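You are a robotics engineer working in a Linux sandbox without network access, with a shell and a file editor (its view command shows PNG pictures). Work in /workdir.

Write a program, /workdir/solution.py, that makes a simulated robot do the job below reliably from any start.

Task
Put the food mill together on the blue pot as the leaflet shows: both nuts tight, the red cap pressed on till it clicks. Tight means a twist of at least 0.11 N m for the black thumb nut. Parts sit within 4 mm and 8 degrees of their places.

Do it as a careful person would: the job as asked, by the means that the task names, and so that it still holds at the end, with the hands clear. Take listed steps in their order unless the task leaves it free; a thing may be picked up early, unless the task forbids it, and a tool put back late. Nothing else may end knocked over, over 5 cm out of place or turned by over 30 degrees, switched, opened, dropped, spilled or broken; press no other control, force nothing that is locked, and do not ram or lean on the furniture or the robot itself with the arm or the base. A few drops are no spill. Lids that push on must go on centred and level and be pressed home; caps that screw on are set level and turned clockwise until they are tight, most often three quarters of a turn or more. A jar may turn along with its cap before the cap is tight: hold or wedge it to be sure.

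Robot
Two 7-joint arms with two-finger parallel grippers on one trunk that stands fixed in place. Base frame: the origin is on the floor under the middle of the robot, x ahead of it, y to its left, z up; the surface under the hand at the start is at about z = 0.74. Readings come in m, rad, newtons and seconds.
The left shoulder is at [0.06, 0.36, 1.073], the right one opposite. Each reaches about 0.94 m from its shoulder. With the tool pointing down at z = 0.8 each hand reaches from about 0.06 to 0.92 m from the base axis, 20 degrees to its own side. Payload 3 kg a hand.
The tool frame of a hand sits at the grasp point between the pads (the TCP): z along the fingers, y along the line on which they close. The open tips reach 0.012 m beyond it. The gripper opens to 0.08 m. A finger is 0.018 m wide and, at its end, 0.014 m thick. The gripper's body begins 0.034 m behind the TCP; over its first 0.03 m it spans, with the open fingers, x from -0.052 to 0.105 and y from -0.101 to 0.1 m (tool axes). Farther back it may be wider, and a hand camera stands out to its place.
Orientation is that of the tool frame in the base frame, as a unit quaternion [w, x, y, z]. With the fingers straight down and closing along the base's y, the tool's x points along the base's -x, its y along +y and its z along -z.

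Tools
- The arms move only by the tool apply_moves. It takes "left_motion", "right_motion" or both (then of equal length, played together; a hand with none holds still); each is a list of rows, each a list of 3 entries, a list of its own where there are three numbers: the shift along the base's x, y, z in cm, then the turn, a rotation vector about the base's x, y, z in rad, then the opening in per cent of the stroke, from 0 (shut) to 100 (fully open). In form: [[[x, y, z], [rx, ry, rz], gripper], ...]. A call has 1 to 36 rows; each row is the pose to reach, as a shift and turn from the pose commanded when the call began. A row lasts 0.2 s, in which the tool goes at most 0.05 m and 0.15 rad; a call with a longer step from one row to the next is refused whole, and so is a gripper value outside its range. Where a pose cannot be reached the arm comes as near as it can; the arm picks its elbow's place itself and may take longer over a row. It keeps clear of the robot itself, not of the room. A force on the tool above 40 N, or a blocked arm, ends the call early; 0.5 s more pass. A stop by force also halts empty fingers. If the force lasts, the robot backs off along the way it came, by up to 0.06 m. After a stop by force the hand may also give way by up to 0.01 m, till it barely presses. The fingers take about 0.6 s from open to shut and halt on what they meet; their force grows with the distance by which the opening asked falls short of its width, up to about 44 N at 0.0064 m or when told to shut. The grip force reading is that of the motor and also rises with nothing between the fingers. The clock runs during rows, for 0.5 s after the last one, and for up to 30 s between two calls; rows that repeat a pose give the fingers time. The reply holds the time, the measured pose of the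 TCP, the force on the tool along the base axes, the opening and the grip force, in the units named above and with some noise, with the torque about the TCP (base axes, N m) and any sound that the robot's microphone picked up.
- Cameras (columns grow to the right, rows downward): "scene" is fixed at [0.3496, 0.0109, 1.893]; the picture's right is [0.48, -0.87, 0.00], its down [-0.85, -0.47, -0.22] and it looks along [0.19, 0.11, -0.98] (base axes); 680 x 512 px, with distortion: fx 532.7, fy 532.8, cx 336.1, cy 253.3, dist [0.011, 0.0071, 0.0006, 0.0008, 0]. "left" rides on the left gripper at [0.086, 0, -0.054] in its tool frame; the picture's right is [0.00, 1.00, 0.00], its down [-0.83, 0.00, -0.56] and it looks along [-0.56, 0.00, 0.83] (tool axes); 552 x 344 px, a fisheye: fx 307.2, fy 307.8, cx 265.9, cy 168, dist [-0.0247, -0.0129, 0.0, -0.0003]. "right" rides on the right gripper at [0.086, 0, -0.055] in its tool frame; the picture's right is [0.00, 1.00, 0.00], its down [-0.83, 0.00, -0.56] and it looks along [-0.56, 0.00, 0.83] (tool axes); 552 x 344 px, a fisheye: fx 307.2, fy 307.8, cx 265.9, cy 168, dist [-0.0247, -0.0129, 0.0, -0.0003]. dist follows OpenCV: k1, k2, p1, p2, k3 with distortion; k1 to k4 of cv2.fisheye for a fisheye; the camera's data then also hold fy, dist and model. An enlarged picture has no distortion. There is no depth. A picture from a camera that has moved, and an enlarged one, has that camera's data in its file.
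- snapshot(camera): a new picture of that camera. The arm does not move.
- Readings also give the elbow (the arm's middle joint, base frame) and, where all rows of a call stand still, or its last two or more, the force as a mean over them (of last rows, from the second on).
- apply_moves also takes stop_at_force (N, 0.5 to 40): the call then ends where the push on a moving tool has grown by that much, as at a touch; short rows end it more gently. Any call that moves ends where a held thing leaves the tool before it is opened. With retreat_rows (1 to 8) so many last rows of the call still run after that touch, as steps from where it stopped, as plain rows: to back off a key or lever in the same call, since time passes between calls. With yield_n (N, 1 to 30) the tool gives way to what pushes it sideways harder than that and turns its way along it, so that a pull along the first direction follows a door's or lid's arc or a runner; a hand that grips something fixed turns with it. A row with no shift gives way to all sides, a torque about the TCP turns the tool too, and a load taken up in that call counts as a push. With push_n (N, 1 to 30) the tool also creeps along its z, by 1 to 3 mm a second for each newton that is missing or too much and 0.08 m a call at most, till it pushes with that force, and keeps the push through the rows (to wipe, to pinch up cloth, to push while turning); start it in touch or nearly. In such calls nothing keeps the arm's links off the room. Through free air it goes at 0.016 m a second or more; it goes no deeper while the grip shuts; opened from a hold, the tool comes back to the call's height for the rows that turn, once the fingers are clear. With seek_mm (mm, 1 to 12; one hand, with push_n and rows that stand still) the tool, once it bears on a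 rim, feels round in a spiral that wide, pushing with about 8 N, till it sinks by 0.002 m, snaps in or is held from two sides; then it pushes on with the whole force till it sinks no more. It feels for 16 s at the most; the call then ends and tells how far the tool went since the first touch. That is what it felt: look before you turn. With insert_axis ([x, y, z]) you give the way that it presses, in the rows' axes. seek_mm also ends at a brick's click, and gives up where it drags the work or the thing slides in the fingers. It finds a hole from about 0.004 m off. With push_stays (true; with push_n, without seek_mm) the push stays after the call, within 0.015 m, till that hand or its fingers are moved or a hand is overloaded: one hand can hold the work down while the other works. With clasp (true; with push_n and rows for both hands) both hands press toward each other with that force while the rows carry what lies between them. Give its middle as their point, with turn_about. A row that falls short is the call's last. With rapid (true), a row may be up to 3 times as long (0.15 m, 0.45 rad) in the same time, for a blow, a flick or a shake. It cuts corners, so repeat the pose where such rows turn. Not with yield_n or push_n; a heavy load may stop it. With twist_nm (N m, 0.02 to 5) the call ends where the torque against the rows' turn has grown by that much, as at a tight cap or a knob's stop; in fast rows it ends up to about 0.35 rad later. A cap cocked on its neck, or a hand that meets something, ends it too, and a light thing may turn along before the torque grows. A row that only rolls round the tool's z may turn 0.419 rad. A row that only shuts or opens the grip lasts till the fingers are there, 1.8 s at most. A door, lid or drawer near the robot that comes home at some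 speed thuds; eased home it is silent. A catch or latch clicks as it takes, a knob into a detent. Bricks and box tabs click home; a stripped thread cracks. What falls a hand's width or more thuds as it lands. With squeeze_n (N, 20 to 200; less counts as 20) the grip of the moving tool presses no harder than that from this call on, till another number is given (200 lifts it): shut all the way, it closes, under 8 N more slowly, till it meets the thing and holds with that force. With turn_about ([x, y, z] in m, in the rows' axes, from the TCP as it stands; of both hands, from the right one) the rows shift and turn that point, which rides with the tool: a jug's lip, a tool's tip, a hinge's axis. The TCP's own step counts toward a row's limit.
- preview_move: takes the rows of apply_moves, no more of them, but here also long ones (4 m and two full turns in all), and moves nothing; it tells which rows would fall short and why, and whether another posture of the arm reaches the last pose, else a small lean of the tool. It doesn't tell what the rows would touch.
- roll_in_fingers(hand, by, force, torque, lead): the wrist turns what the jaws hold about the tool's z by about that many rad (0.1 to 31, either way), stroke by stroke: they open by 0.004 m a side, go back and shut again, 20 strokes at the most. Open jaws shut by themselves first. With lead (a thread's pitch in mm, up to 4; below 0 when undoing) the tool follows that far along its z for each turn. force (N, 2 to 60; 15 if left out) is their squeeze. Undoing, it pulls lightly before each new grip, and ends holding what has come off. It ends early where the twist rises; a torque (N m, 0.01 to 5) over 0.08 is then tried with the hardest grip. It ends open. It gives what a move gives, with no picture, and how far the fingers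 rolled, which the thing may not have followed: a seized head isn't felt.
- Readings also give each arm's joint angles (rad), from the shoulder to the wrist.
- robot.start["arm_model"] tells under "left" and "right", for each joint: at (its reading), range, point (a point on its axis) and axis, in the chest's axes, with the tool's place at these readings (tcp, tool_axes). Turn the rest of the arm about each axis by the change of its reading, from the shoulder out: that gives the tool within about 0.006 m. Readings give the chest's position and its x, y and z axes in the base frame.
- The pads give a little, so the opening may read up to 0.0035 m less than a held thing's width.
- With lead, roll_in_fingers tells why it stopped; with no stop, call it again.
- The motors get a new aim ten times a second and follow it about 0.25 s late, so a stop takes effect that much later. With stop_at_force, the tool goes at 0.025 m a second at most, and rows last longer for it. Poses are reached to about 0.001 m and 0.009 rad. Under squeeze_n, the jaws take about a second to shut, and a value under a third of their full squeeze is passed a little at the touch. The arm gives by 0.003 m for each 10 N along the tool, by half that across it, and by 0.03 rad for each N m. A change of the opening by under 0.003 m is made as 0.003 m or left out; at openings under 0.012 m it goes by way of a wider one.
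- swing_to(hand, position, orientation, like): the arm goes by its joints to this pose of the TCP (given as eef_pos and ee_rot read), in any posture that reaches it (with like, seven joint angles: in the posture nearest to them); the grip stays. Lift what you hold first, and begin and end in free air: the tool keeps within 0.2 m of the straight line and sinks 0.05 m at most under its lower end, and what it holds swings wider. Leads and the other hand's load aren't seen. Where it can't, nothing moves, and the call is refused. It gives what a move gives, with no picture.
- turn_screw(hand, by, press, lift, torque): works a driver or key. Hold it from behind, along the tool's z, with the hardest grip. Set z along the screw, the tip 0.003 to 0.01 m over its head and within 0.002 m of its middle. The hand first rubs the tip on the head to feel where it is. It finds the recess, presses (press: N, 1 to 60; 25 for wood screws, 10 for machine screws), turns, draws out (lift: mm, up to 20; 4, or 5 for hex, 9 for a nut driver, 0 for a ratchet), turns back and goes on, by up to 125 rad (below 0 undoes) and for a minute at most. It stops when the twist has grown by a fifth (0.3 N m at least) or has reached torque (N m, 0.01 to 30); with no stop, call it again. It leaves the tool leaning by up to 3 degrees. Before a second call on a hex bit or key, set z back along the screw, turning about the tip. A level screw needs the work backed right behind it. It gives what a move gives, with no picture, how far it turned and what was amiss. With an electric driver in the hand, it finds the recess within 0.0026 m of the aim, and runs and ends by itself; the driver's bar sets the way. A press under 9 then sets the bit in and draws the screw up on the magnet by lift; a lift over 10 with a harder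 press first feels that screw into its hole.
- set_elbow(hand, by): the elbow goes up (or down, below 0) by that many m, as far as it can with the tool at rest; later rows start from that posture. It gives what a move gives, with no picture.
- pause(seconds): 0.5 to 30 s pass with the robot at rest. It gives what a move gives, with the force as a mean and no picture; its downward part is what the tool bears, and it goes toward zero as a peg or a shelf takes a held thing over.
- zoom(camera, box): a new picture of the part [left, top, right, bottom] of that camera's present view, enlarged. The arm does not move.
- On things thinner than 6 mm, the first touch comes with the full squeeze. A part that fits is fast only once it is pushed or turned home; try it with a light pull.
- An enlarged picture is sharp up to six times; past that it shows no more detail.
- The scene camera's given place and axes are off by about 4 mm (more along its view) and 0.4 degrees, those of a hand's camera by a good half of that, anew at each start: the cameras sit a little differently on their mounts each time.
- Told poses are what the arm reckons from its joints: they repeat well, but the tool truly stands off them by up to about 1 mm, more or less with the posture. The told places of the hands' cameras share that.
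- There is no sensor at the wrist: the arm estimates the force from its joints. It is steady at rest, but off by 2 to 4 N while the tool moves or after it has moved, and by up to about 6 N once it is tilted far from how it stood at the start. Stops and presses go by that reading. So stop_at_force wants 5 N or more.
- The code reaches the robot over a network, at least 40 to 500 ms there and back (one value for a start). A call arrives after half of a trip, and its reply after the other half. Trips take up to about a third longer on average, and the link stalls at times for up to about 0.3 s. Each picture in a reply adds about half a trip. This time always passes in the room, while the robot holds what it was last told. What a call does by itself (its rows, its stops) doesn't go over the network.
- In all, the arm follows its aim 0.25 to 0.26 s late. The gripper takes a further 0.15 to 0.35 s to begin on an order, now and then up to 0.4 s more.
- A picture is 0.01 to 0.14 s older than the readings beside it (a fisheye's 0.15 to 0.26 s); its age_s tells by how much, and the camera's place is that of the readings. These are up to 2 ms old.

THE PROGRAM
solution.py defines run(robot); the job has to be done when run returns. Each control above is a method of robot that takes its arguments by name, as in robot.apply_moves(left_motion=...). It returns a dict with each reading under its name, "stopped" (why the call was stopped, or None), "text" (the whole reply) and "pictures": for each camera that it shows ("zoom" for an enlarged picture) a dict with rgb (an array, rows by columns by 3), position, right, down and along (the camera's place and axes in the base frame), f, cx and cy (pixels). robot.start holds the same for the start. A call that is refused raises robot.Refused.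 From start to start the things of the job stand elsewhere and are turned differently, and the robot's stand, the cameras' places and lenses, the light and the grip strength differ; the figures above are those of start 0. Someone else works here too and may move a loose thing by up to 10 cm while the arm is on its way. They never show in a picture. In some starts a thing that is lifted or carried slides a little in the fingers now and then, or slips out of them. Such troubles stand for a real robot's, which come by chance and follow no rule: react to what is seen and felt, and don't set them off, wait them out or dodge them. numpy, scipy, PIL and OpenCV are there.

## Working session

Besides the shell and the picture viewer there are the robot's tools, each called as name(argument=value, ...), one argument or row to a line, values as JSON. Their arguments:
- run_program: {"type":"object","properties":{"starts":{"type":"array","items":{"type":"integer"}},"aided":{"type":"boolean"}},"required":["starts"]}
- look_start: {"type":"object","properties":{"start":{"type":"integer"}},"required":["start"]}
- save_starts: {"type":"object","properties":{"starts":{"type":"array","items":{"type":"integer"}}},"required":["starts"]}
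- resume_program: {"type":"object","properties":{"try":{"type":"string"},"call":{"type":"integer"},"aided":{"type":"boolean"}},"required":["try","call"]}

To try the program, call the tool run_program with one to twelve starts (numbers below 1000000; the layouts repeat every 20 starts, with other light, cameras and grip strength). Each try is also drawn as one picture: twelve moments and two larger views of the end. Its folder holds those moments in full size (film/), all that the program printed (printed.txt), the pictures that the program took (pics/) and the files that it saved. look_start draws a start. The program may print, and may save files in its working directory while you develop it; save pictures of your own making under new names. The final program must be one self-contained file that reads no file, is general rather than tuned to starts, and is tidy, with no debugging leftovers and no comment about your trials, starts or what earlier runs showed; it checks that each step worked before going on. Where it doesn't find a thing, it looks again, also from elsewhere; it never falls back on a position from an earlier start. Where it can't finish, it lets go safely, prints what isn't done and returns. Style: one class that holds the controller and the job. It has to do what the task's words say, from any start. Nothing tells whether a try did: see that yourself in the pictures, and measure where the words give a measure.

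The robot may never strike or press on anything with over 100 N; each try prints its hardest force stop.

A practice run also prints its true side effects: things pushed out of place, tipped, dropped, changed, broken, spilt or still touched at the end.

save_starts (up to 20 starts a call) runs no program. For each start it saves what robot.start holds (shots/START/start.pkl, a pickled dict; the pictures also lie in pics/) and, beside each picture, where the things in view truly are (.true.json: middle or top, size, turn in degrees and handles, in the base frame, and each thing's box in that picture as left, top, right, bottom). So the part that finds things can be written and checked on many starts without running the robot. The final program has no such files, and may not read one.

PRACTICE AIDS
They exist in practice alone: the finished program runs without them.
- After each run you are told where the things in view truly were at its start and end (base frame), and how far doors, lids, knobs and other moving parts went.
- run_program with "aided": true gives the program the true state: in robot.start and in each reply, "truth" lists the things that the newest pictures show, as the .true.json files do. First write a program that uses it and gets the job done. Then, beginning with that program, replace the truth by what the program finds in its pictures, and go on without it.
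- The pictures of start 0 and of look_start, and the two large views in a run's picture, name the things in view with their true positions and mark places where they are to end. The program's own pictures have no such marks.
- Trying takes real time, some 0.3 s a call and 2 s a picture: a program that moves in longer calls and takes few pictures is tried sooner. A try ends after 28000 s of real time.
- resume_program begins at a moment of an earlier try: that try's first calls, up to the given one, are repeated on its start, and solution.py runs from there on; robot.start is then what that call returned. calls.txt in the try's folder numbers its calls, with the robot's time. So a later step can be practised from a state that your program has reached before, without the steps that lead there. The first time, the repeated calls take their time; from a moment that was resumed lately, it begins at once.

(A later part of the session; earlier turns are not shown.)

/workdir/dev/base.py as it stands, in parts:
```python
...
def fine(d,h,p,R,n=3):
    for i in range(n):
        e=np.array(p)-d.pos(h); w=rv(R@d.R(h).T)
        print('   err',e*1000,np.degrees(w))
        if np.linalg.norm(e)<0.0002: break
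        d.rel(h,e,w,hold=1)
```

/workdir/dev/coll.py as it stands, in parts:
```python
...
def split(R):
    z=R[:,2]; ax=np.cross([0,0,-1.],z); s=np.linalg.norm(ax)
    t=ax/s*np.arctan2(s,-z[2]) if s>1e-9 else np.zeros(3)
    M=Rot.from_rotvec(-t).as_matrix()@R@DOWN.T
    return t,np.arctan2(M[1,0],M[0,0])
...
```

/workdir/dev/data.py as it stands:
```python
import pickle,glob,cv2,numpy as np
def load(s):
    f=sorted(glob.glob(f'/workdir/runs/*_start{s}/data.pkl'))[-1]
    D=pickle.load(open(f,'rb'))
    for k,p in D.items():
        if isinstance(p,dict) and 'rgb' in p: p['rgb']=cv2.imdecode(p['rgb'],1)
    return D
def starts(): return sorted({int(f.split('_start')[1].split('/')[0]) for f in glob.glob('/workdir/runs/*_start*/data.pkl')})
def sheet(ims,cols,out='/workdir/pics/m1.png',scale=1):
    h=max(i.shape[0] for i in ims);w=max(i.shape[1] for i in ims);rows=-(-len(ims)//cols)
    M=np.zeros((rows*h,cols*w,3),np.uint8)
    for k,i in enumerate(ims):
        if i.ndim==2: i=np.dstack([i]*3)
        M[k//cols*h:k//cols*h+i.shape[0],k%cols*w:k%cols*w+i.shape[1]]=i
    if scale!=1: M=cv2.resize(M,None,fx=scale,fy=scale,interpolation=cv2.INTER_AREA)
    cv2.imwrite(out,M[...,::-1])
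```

```bash
cd /workdir
cat > src/10_geometry.py <<'EOF'
"""Put the food mill together on the blue pot, in the order of the leaflet.

Every part is found by fitting a wire model of it to the edges in the hand
cameras' pictures: on the table, again in the fingers, and once more in its
place. Poses are 4 x 4 matrices in the base frame; lengths are in metres.
"""
from types import SimpleNamespace

import cv2
import numpy as np
from scipy.spatial.transform import Rotation

MM = 0.001
DEG = np.pi / 180
UP = np.array([0.0, 0.0, 1.0])
TOOL_DOWN = np.diag([-1.0, 1.0, -1.0, 1.0])


# ---------------------------------------------------------------- geometry

def pose(position=(0, 0, 0), turn=(0, 0, 0)):
    """The pose at a position, turned by a rotation vector."""
    matrix = np.eye(4)
    matrix[:3, :3] = Rotation.from_rotvec(turn).as_matrix()
    matrix[:3, 3] = position
    return matrix


def shift(x=0.0, y=0.0, z=0.0):
    return pose((x, y, z))


def spin(angle):
    return pose(turn=(0, 0, angle))


def pitch(angle):
    return pose(turn=(0, angle, 0))


def inverse(matrix):
    return np.linalg.inv(matrix)


def carry(matrix, points):
    return np.asarray(points) @ matrix[:3, :3].T + matrix[:3, 3]


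def rotvec(matrix):
    return Rotation.from_matrix(matrix[:3, :3]).as_rotvec()


def wrap(angle, period=2 * np.pi):
    return (angle + period / 2) % period - period / 2


def length(vector):
    return np.linalg.norm(vector, axis=-1)


def tilt_of(matrix):
    return np.arccos(np.clip(matrix[2, 2], -1, 1))


def swing_and_yaw(matrix):
    """Split an orientation into a turn about the vertical and the lean that follows it."""
    axis = np.cross(UP, matrix[:3, 2])
    lean = axis / max(length(axis), 1e-9) * tilt_of(matrix)
    level = pose(turn=-lean) @ matrix
    return lean, np.arctan2(level[1, 0], level[0, 0])


def yaw_of(matrix):
    return swing_and_yaw(matrix)[1]


def levelled(matrix):
    return pose(matrix[:3, 3], (0, 0, yaw_of(matrix)))


def apart(a, b):
    """Horizontal distance between two poses."""
    return length(a[:2, 3] - b[:2, 3])

EOF
cat > src/20_models.py <<'EOF'

# ------------------------------------------------------------------ shapes
# Shapes are written in millimetres, with z up from the part's foot. An edge
# sample holds a point, the edge's direction and, for the outline of a round
# wall, its signed radius (the point then lies on the axis).

def curve(points):
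    points = np.asarray(points, float)
    along = np.diff(points, axis=0)
    middle = (points[1:] + points[:-1]) / 2
    return np.c_[middle * MM, along / length(along)[:, None], np.zeros(len(along))]


def line(a, b, count):
    return curve(np.linspace(a, b, count + 1))


def circle(radius, z, count, x=0.0):
    angle = np.linspace(0, 2 * np.pi, count, endpoint=False)
    cos, sin, zero = np.cos(angle), np.sin(angle), np.zeros(count)
    return np.c_[(x + radius * cos) * MM, radius * sin * MM, zero + z * MM, -sin, cos, zero, zero]


def wall(radius, z0, z1, count, x=0.0):
    axis = line((x, 0, z0), (x, 0, z1), count)
    return np.vstack([axis + [0, 0, 0, 0, 0, 0, side * radius * MM] for side in (-1, 1)])


def rectangle(x0, x1, half, z, along, across):
    """A level rectangle, left open at its corners."""
    return np.vstack([line((x0 + 1, y, z), (x1 - 1, y, z), along) for y in (-half, half)]
                     + [line((x, 1 - half, z), (x, half - 1, z), across) for x in (x0, x1)])


def twofold(edges):
    return np.vstack([edges, edges * [-1, -1, 1, -1, -1, 1, 1]])


def ring(z0, z1, outer, inner=-99.0, x=0.0):
    """A round solid; a radius may be a pair, for its lower and its upper end."""
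    return "ring", np.r_[z0, z1, np.broadcast_to(outer, 2), np.broadcast_to(inner, 2), x] * MM


def box(x0, x1, y0, y1, z0, z1):
    return "box", np.array([[x0, y0, z0], [x1, y1, z1]]) * MM


def gap(solids, points):
    """How far points lie outside a set of solids (below zero inside)."""
    nearest = np.full(points.shape[:-1], np.inf)
    for form, size in solids:
        if form == "box":
            outside = np.maximum(size[0] - points, points - size[1]).max(-1)
        else:
            z0, z1, outer0, outer1, inner0, inner1, x = size
            z = points[..., 2]
            part = np.clip((z - z0) / (z1 - z0), 0, 1)
            radius = np.hypot(points[..., 0] - x, points[..., 1])
            outside = np.maximum.reduce([z0 - z, z - z1, radius - outer0 - part * (outer1 - outer0),
                                         inner0 + part * (inner1 - inner0) - radius])
        nearest = np.minimum(nearest, outside)
    return nearest


def skin(solids, step=4 * MM):
    """Points spread over the surfaces of solids."""
    def steps(low, high):
        return np.linspace(low, high, int(np.ceil((high - low) / step)) + 1)

    clouds = []
    for form, size in solids:
        if form == "box":
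            grid = np.stack(np.meshgrid(*map(steps, size[0], size[1])), -1).reshape(-1, 3)
            clouds.append(grid[gap([(form, size)], grid) > -1e-6])
            continue
        z0, z1, outer0, outer1, inner0, inner1, x = size
        for z in steps(z0, z1):
            outer, inner = (np.interp(z, (z0, z1), ends) for ends in ((outer0, outer1), (inner0, inner1)))
            for radius in steps(max(inner, 0), outer) if z == z1 else [outer]:
                angle = steps(0, 2 * np.pi * radius) / max(radius, 1e-9)
                clouds.append(np.c_[x + radius * np.cos(angle), radius * np.sin(angle), np.full(len(angle), z)])
    return np.vstack(clouds)


def shape(edges, solids, period=0.0, hull=()):
    """Edges to fit, solids that hide them, and a hull that only takes up room.

    The shape looks the same after a turn by period about z (0: after any turn).
    """
    cloud = skin(list(solids) + list(hull))
    low, high = cloud.min(0), cloud.max(0)
    middle = (low + high) / 2
    return SimpleNamespace(edges=np.vstack(edges), groups=edges, solids=solids, cloud=cloud, period=period,
                           middle=middle, height=high[2], radius=length(cloud - middle).max())


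def blade_edges():
    turn = np.linspace(0, 120 * DEG, 25)
    rim = np.c_[45.2 * np.cos(turn), 45.2 * np.sin(turn), np.linspace(23.0, 2.0, 25)]
    spokes = [line(end * [0.3, 0.3, 1], end, 10) for end in (rim[0], rim[-1])]
    return [twofold(edge) for edge in [curve(rim)] + spokes]


def knurl(z):
    turn = np.linspace(0, 2 * np.pi, 73)
    radius = 11.5 + 0.45 * np.cos(12 * turn)
    return curve(np.c_[radius * np.cos(turn), radius * np.sin(turn), np.full(73, z)])


SHAPES = {
    "pot": shape(
        [circle(75, 80, 72), circle(72, 80, 72), wall(75, 10, 76, 10)],
        [ring(0, 80, 75, 72), ring(0, 3, 75)]),
    "hopper": shape(
        [circle(87, 60, 72), circle(84, 60, 72), circle(43, 3, 36),
         twofold(line((112, -12, 60), (112, 12, 60), 6)),
         twofold(np.vstack([line((90, y, 60), (110, y, 60), 5) for y in (-14, 14)])),
         twofold(wall(3, 62, 79, 6, x=100))],
        [ring(3, 60, (53, 87), (50, 84)), ring(0, 3, 53, 43), ring(20, 23, 80, 62),
         box(86, 112, -14, 14, 48, 60), box(-112, -86, -14, 14, 48, 60),
         ring(60, 81, 3, x=100), ring(60, 81, 3, x=-100)], np.pi),
    "disc": shape(
        [circle(48.5, 3, 72), circle(9, 18, 28), circle(3.5, 18, 20), wall(9, 6, 17, 4)],
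        [ring(0, 3, 48.5), ring(3, 18, 9, 3.5)]),
    "paddle": shape(
        blade_edges() + [circle(12.5, 23, 24), wall(12.5, 13, 22, 3), wall(5, 25, 61, 14), wall(3, 75, 84, 6),
                         circle(2, 86, 10),
                         twofold(np.vstack([line((3.7, y, 63), (3.7, y, 72), 4) for y in (-3.7, 3.7)]))],
        [ring(0, 12, 3), ring(12, 23, 12.5), ring(23, 62, 5), box(-3.7, 3.7, -3.7, 3.7, 62, 74), ring(74, 86, 3)],
        np.pi, hull=[ring(12, 23, 45)]),
    "sleeve": shape(
        [circle(10, 28, 36), circle(5.5, 28, 24), wall(10, 2, 26, 10), circle(10, 0, 24)],
        [ring(0, 28, 10, 5.5)]),
    "bar": shape(
        [rectangle(-112, 112, 11, 8, 44, 6), circle(5.5, 8, 20), twofold(circle(3.75, 8, 14, x=100))],
        [box(-112, 112, -11, 11, 0, 8)], np.pi),
    "nut": shape(
        [knurl(16), circle(3.2, 16, 20), wall(11.85, 5, 15, 8), circle(8, 0, 20), knurl(4)[::2]],
        [ring(4, 16, 11.2, 3.2), ring(0, 4, 8, 3.2)], 30 * DEG),
    "crank": shape(
        [rectangle(-9.7, 9.7, 9.7, 12, 7, 7), rectangle(-4.2, 4.2, 4.2, 12, 5, 5),
         rectangle(-9.7, 9.7, 9.7, 0, 5, 5),
         np.vstack([line((12, y, 7.5), (62, y, 7.5), 12) for y in (-7.7, 7.7)]),
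         np.vstack([line((12, y, 0.5), (62, y, 0.5), 8) for y in (-7.7, 7.7)]),
         wall(12, 28, 41, 6, x=55), circle(11.3, 44, 24, x=55)],
        [box(-9.7, 9.7, -9.7, 9.7, 0, 12), box(9.7, 66, -7.7, 7.7, 0.5, 7.5),
         ring(8, 26, (5, 11.5), x=55), ring(26, 44, 11.3, x=55)], 2 * np.pi, hull=[ring(44, 46, 10, x=55)]),
    "cap": shape(
        [circle(10, 14.5, 36), wall(10, 1, 14, 8), circle(10, 0, 28)],
        [ring(0, 14.5, 10), ring(14.5, 18, (10, 2))]),
}


def hand_solids(opening):
    """Fingers, body, camera and wrist in the tool frame."""
    solids = [box(-34, 34, -102, 102, -125, -34), box(-52, 105, -28, 28, -125, -34), ring(-260, -100, 60)]
    inner = opening / MM / 2
    for y0, y1, z0, z1 in ((0, 15, -6.5, 12), (9, 21, -15, -6.5), (14, 27, -26, -15), (0, 27, -34, -26)):
        solids.append(box(-9.5, 9.5, inner + y0, inner + y1, z0, z1))
        solids.append(box(-9.5, 9.5, -inner - y1, -inner - y0, z0, z1))
    return solids

EOF
cat > src/30_vision.py <<'EOF'

# ------------------------------------------------------------------ vision
# A view holds a picture, the camera's pose (x right, y down, z along), its
# lens, and what may stand in the way: pairs of solids and their pose.

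def make_view(picture, camera, blockers=()):
    tone = np.log(picture["rgb"].astype(np.float32) + 20)
    return SimpleNamespace(rgb=picture["rgb"], tone=tone, camera=camera, f=picture["f"],
                           centre=np.array([picture["cx"], picture["cy"]]), blockers=list(blockers), fields={})


def fisheye_pixels(lens, points):
    """Pixels of points given in a hand camera's frame."""
    off_axis = np.hypot(points[..., 0], points[..., 1]) + 1e-12
    angle = np.arctan2(off_axis, points[..., 2])
    scale = angle * np.polyval(list(lens["dist"][::-1]) + [1], angle ** 2) / off_axis
    return np.stack([lens["f"] * scale * points[..., 0] + lens["cx"],
                     lens["fy"] * scale * points[..., 1] + lens["cy"]], -1)


def edge_field(tone, faint=0.02):
    """Edge direction as a doubled angle; its size goes toward 1 on a clear edge."""
    tone = cv2.GaussianBlur(tone, (0, 0), 1.0)
    gx, gy = (cv2.Sobel(tone, cv2.CV_32F, *order, scale=0.125) for order in ((1, 0), (0, 1)))
    xx, yy, xy = (gx * gx).mean(-1), (gy * gy).mean(-1), (gx * gy).mean(-1)
    return np.stack([xx - yy, 2 * xy], -1) / (xx + yy + faint ** 2)[..., None]


def project(edges, poses, view):
    """Pixels and normals of edge samples, for each of several poses."""
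    local = (inverse(view.camera) @ poses).astype(np.float32 if len(poses) > 9 else float)
    turn, edges = local[:, :3, :3].transpose(0, 2, 1), edges.astype(local.dtype)
    points = edges[:, :3] @ turn + local[:, None, :3, 3]
    along = edges[:, 3:6] @ turn
    across = np.cross(along, points)
    walls = edges[:, 6] != 0
    if walls.any():
        radius, side = edges[walls, 6], across[:, walls]
        points[:, walls] += side * (radius / np.sqrt(np.maximum((side ** 2).sum(-1) - radius ** 2, 1e-6)))[..., None]
        across[:, walls] = np.cross(along[:, walls], points[:, walls])
    pixels = points[..., :2] / np.maximum(points[..., 2:], 1e-3) * view.f + view.centre.astype(local.dtype)
    return pixels, across[..., :2] / (np.hypot(across[..., :1], across[..., 1:2]) + 1e-12)


def visible(part, at, view):
    """Which edge samples are in the picture and not hidden."""
    eye = view.camera[:3, 3]
    points, along = carry(at, part.edges[:, :3]), part.edges[:, 3:6] @ at[:3, :3].T
    side = np.cross(along, points - eye)
    squarely = length(side) / length(points - eye)
    points = points + side / (length(side)[:, None] + 1e-9) * part.edges[:, 6:] * 1.06
    toward = (eye - points) / length(eye - points)[:, None]
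    steps = np.r_[np.arange(0.7, 12, 1.0), np.arange(12, 130, 2.0)] * MM
    rays = points[:, None] + toward[:, None] * steps[:, None]
    seen = (squarely > 0.2) & (gap(part.solids, carry(inverse(at), rays)).min(1) > -0.1 * MM)
    for solids, place in view.blockers:
        near = steps < length(eye - points).min() - 35 * MM
        seen &= gap(solids, carry(inverse(place), rays[:, near])).min(1, initial=1.0) > 0
    pixels = project(part.edges, at[None], view)[0][0]
    return seen & (pixels > 3).all(1) & (pixels < np.array(view.rgb.shape[1::-1]) - 4).all(1)


def moved(poses, steps, frame):
    """Poses after small steps (shift, turn) along the axes of a frame and about its origin."""
    change = np.tile(np.eye(4), (len(steps), 1, 1))
    change[:, :3, :3] = Rotation.from_rotvec(steps[:, 3:]).as_matrix()
    change[:, :3, 3] = steps[:, :3]
    return frame @ change @ inverse(frame) @ poses


def agreement(edges, poses, view, grain):
    """Summed agreement of edge samples with the picture at a grain in metres, per pose."""
    distance = length(poses[0, :3, 3] - view.camera[:3, 3])
    shrink = 2 ** max(0, round(2 * np.log2(grain * view.f / distance)) / 2)
    if shrink not in view.fields:
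        small = cv2.resize(view.tone, None, fx=1 / shrink, fy=1 / shrink, interpolation=cv2.INTER_AREA)
        view.fields[shrink] = np.pad(edge_field(small), ((1, 1), (1, 1), (0, 0)))
    field, sums = view.fields[shrink], []
    for start in range(0, len(poses), 2000):
        pixels, normals = project(edges, poses[start:start + 2000], view)
        index = np.clip((pixels + 0.5) / shrink + 1, 0, np.array(field.shape[1::-1]) - 1).astype(np.int32)
        found = field.reshape(-1, 2)[index[..., 1] * field.shape[1] + index[..., 0]]
        nx, ny = normals[..., 0], normals[..., 1]
        match = np.maximum(found[..., 0] * (nx * nx - ny * ny) + found[..., 1] * 2 * nx * ny, 0)
        sums.append((match ** 3).sum(1))
    return np.concatenate(sums)


def search(part, start, views, spread, frame, tries):
    """The best step from a pose within a spread, by breeding from coarse to fine."""
    random = np.random.default_rng(0)
    lever = np.r_[1, 1, 1, np.full(3, length(carry(inverse(frame) @ start, part.cloud)).max())]
    grain = np.clip((spread * lever).max() / 6, 0.2 * MM, part.radius / 18)
    steps = random.uniform(-1, 1, (tries, 6)) * spread
    steps[0] = 0
    best = steps[0]
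    for generation in range(9):
        if generation % 3 == 0:
            loose = generation == 0 and spread[3:].max() > 20 * DEG
            seen = [visible(part, moved(start, best[None], frame)[0], view) | loose for view in views]
        poses = moved(start, steps, frame)
        thin = 1 + len(steps) // 5000
        score = sum(agreement(part.edges[shown][::thin], poses, view, grain) for view, shown in zip(views, seen))
        parents = steps[np.argsort(-score)[:max(12, len(steps) // (20 if generation < 2 else 10))]]
        best = parents[0]
        count = max(300, len(steps) // 2)
        jitter = random.normal(size=(count, 6)) * np.minimum(grain * 1.2 / lever, spread / 2)
        steps = np.vstack([parents, np.clip(parents[random.integers(len(parents), size=count)] + jitter, -spread, spread)])
        if generation >= 2:
            grain = max(grain * 0.72, 0.12 * MM)
    return best


def nearest_edges(view, pixels, normals, reach):
    """Along each normal, the offset of the likeliest edge and its contrast."""
    offsets = np.arange(-reach - 1.5, reach + 1.6, 0.5)
    profile = 0
    for slide in (-2, -1, 0, 1, 2):
        spots = (pixels + slide * normals[:, ::-1] * [1, -1])[:, None] + offsets[:, None] * normals[:, None]
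        spots = spots.astype(np.float32)
        profile = profile + cv2.remap(view.rgb.astype(np.float32), spots[..., 0], spots[..., 1], cv2.INTER_LINEAR,
                                      borderMode=cv2.BORDER_REPLICATE) / 5
    slope = length(profile[:, 4:] - profile[:, :-4])
    contrast = slope / length(profile[:, 4:] + profile[:, :-4] + 40) * 2
    offsets = offsets[3:-3]
    before, here, after = slope[:, :-2], slope[:, 1:-1], slope[:, 2:]
    peaks = (here >= before) & (here > after)
    merit = peaks * np.minimum(contrast[:, 1:-1], 0.15) * np.exp(-(offsets / reach) ** 2)
    row, pick = np.arange(len(pixels)), merit.argmax(1)
    bend = np.minimum((before - 2 * here + after)[row, pick], -1e-6)
    return offsets[pick] + 0.25 * (before - after)[row, pick] / bend, (peaks * contrast[:, 1:-1])[row, pick]


def fit(part, start, views, spread, frame=None, tries=1500):
    """Fit a part's pose to views; returns it with the share of its edges that were found.

    The spread bounds the shift and turn from start, along the axes of the frame
    (by default the base's axes, at the part's middle).
    """
    spread = np.maximum(np.asarray(spread, float), 1e-7)
    frame = pose(carry(start, part.middle)) if frame is None else frame
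    step = search(part, start, views, spread, frame, tries) if tries else np.zeros(6)
    probes = np.vstack([np.zeros(6), np.eye(6) * 1e-5])
    found = []
    for turn, reach in enumerate((5, 4, 3, 2.5, 2.5, 2.5)):
        poses = moved(start, step + probes, frame)
        if turn in (0, 3):
            seen = [part.edges[visible(part, poses[0], view)] for view in views]
        normal, target, found = np.diag(spread ** -2), -step / spread ** 2, []
        for view, edges in zip(views, seen):
            if len(edges) < 8:
                continue
            pixels, normals = project(edges, poses, view)
            offset, contrast = nearest_edges(view, pixels[0], normals[0], reach)
            slope = ((pixels[1:] - pixels[0]) * normals[0]).sum(-1).T / 1e-5
            weight = contrast ** 2 / (contrast ** 2 + 0.05 ** 2) / (1 + (offset / (0.3 * reach)) ** 2) ** 2 / 4
            normal = normal + slope.T @ (slope * weight[:, None])
            target = target + slope.T @ (weight * offset)
            found.extend((np.abs(offset) < 1.3) & (contrast > 0.03))
        step = step + np.linalg.solve(normal, target)
    return moved(start, step[None], frame)[0], (np.mean(found) if len(found) >= 20 else 0.0)

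EOF
cat > dev/v.py <<'EOF'
import sys,time,glob; sys.path.insert(0,'/workdir/dev')
for f in sorted(glob.glob('/workdir/src/[123]*.py')): exec(compile(open(f).read(),f,'exec'),globals())
from data import *
np.set_printoptions(precision=2, suppress=True, linewidth=170)
def told(p):
    C=np.eye(4); A=np.array([p['right'],p['down'],p['along']]).T; u,_,v=np.linalg.svd(A); C[:3,:3]=u@v; C[:3,3]=p['position']; return C
def tool(p):
    T=np.eye(4); T[:3,3],T[:3,:3]=p['tcp']; return T
def view_of(p,fix=np.eye(4)):
    "fix: correction in the tool frame"
    T=tool(p); return make_view(p,T@fix@inverse(T)@told(p),[(hand_solids(p['width'])[3:],T)])
def kind(t): return t['name'].split()[-1]
def truth_pose(t):
    part=SHAPES[kind(t)]; T=pose(t['centre'],(0,0,t['yaw']*DEG))
    return T@shift(*(-part.middle))
def draw(part,at,view,crop=True):
    im=view.rgb.copy(); vis=visible(part,at,view)
    if vis.sum()<1: return im
    px,n=project(part.edges[vis],at[None],view); off,c=nearest_edges(view,px[0],n[0],2.5)
    for p,nn,o,cc in zip(px[0],n[0],off,c):
        t=nn[::-1]*[1,-1]*2.5
        cv2.line(im,tuple(((p-t)*16).astype(int)),tuple(((p+t)*16).astype(int)),(0,255,0) if abs(o)<1.3 and cc>0.03 else (255,0,255),1,cv2.LINE_AA,4)
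    return im[::-1,::-1].copy()
EOF
cd dev; cat > t1.py <<'EOF'
from v import *
D=load(12); ims=[]
for k,t in enumerate(D['things']):
    n=kind(t); part=SHAPES[n]; v=view_of(D[f'{n}{k}_1']); t0=time.time()
    tl=30 if t['tilt']>10 else 2
    at,q=fit(part,truth_pose(t),[v],[6*MM,6*MM,5*MM,tl*DEG,tl*DEG,(15*DEG if part.period else 0)],tries=20000 if tl>2 else 1500)
    print(n,(carry(at,part.middle)-t['centre'])*1000,round(tilt_of(at)/DEG,1),t['tilt'],round(yaw_of(at)/DEG,1),t['yaw'],round(q,2),round(time.time()-t0,2))
    ims.append(draw(part,at,v))
sheet([i for k,i in enumerate(ims) if k!=8],3,scale=0.85)
EOF
python3 t1.py
```

```text
pot [ 2.25 -2.71  0.68] 0.3 0 17.0 17.0 0.99 0.12
hopper [ 3.79 -0.3  -1.41] 0.5 0 -3.3 -3.0 0.95 0.19
disc [-0.26 -1.29  1.28] 0.2 0 155.0 155.0 0.95 0.11
paddle [ 1.64 -3.28  0.47] 23.8 23 87.1 86.0 0.82 0.39
sleeve [-0.61 -1.43  0.98] 0.0 0 -178.0 -178.0 0.98 0.1
bar [ 4.3   1.54 -3.52] 0.6 0 -103.6 -103.0 0.92 0.12
crank [ 1.09 -3.72 -0.09] 1.8 0 -114.4 -115.0 0.86 0.12
nut [ 0.18 -3.95  2.74] 1.3 0 -49.8 -50.0 0.7 0.12
nut [ 1.24 -2.52  2.66] 0.3 0 -16.2 -16.0 0.72 0.13
cap [-1.   -1.22  1.38] 0.6 0 155.0 155.0 0.95 0.1
```

View /workdir/pics/m1.png

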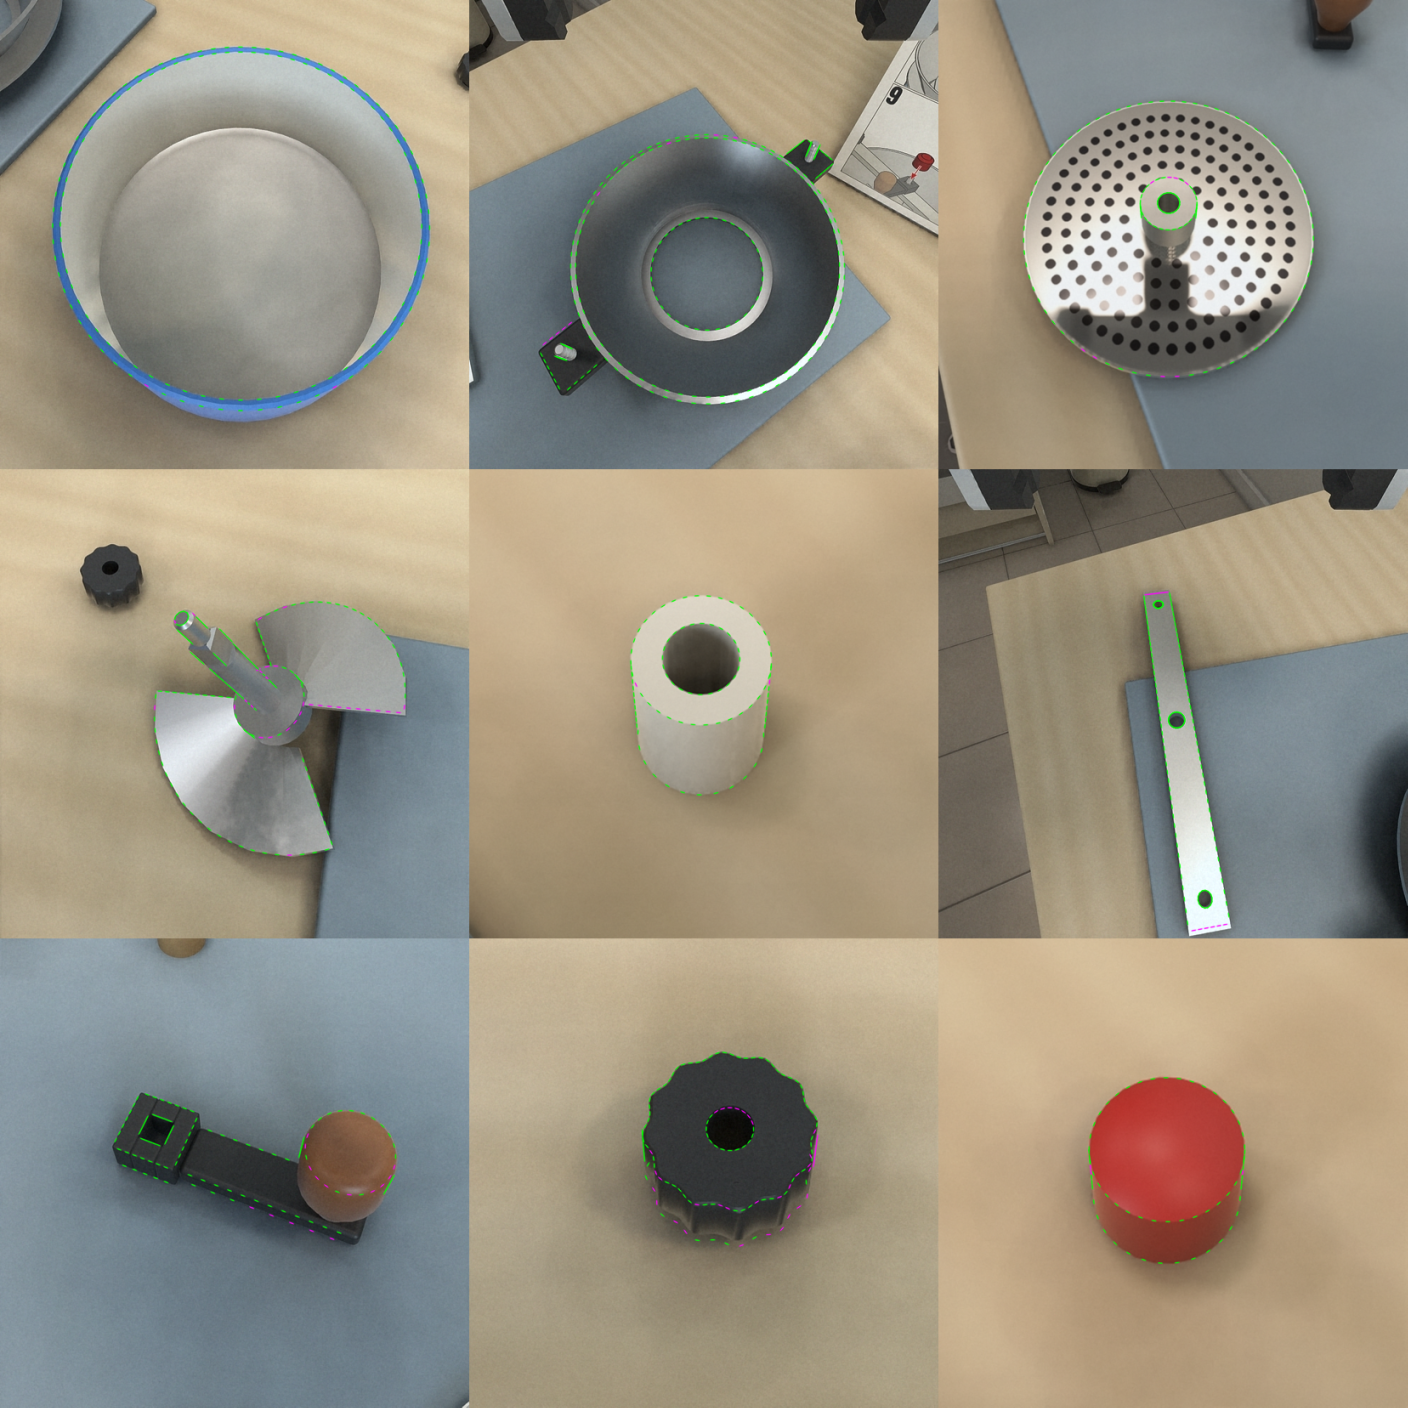

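```bash
cd /workdir && ls -la . src dev && cat src/10_geometry.py
```

```text
.:
total 52
drwxr-xr-x  8 agent agent  4096 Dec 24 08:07 .
drwxr-xr-x 22 root  root   4096 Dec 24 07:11 ..
drwxr-xr-x  2 agent agent  4096 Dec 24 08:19 dev
drwxr-xr-x  2 agent agent  4096 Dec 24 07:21 pics
drwxr-xr-x 22 agent agent  4096 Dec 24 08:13 runs
drwxr-xr-x 22 agent agent  4096 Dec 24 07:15 shots
-rw-r--r--  1 agent agent 10739 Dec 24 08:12 solution.py
drwxr-xr-x  2 agent agent  4096 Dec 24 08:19 src
drwxr-xr-x  3 agent agent  4096 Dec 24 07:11 start0
-rw-r--r--  1 agent agent   581 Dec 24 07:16 summ.py

dev:
total 72
drwxr-xr-x 2 agent agent 4096 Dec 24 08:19 .
drwxr-xr-x 8 agent agent 4096 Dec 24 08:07 ..
-rw-r--r-- 1 agent agent 6028 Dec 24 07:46 base.py
-rw-r--r-- 1 agent agent 4711 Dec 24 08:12 coll.py
-rw-r--r-- 1 agent agent  842 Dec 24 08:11 data.py
-rw-r--r-- 1 agent agent  889 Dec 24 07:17 e1.py
-rw-r--r-- 1 agent agent 1008 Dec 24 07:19 e2.py
-rw-r--r-- 1 agent agent 1967 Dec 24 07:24 e3.py
-rw-r--r-- 1 agent agent 1515 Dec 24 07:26 e4.py
-rw-r--r-- 1 agent agent 1521 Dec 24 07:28 e5.py
-rw-r--r-- 1 agent agent 1051 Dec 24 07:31 e6.py
-rw-r--r-- 1 agent agent  714 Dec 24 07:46 e7.py
-rw-r--r-- 1 agent agent  769 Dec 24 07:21 meas.py
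-rw-r--r-- 1 agent agent  945 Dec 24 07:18 mont.py
-rw-r--r-- 1 agent agent  552 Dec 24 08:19 t1.py
-rw-r--r-- 1 agent agent 1242 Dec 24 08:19 v.py

src:
total 32
drwxr-xr-x 2 agent agent 4096 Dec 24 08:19 .
drwxr-xr-x 8 agent agent 4096 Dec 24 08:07 ..
-rw-r--r-- 1 agent agent 2030 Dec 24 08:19 10_geometry.py
-rw-r--r-- 1 agent agent 7382 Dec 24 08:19 20_models.py
-rw-r--r-- 1 agent agent 8887 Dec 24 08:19 30_vision.py
"""Put the food mill together on the blue pot, in the order of the leaflet.

Every part is found by fitting a wire model of it to the edges in the hand
cameras' pictures: on the table, again in the fingers, and once more in its
place. Poses are 4 x 4 matrices in the base frame; lengths are in metres.
"""
from types import SimpleNamespace

import cv2
import numpy as np
from scipy.spatial.transform import Rotation

MM = 0.001
DEG = np.pi / 180
UP = np.array([0.0, 0.0, 1.0])
TOOL_DOWN = np.diag([-1.0, 1.0, -1.0, 1.0])


# ---------------------------------------------------------------- geometry

def pose(position=(0, 0, 0), turn=(0, 0, 0)):
    """The pose at a position, turned by a rotation vector."""
    matrix = np.eye(4)
    matrix[:3, :3] = Rotation.from_rotvec(turn).as_matrix()
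    matrix[:3, 3] = position
    return matrix


def shift(x=0.0, y=0.0, z=0.0):
    return pose((x, y, z))


def spin(angle):
    return pose(turn=(0, 0, angle))


def pitch(angle):
    return pose(turn=(0, angle, 0))


def inverse(matrix):
    return np.linalg.inv(matrix)


def carry(matrix, points):
    return np.asarray(points) @ matrix[:3, :3].T + matrix[:3, 3]


def rotvec(matrix):
    return Rotation.from_matrix(matrix[:3, :3]).as_rotvec()


def wrap(angle, period=2 * np.pi):
    return (angle + period / 2) % period - period / 2


def length(vector):
    return np.linalg.norm(vector, axis=-1)


def tilt_of(matrix):
    return np.arccos(np.clip(matrix[2, 2], -1, 1))


def swing_and_yaw(matrix):
    """Split an orientation into a turn about the vertical and the lean that follows it."""
    axis = np.cross(UP, matrix[:3, 2])
    lean = axis / max(length(axis), 1e-9) * tilt_of(matrix)
    level = pose(turn=-lean) @ matrix
    return lean, np.arctan2(level[1, 0], level[0, 0])


def yaw_of(matrix):
    return swing_and_yaw(matrix)[1]


def levelled(matrix):
    return pose(matrix[:3, 3], (0, 0, yaw_of(matrix)))


def apart(a, b):
    """Horizontal distance between two poses."""
    return length(a[:2, 3] - b[:2, 3])
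```

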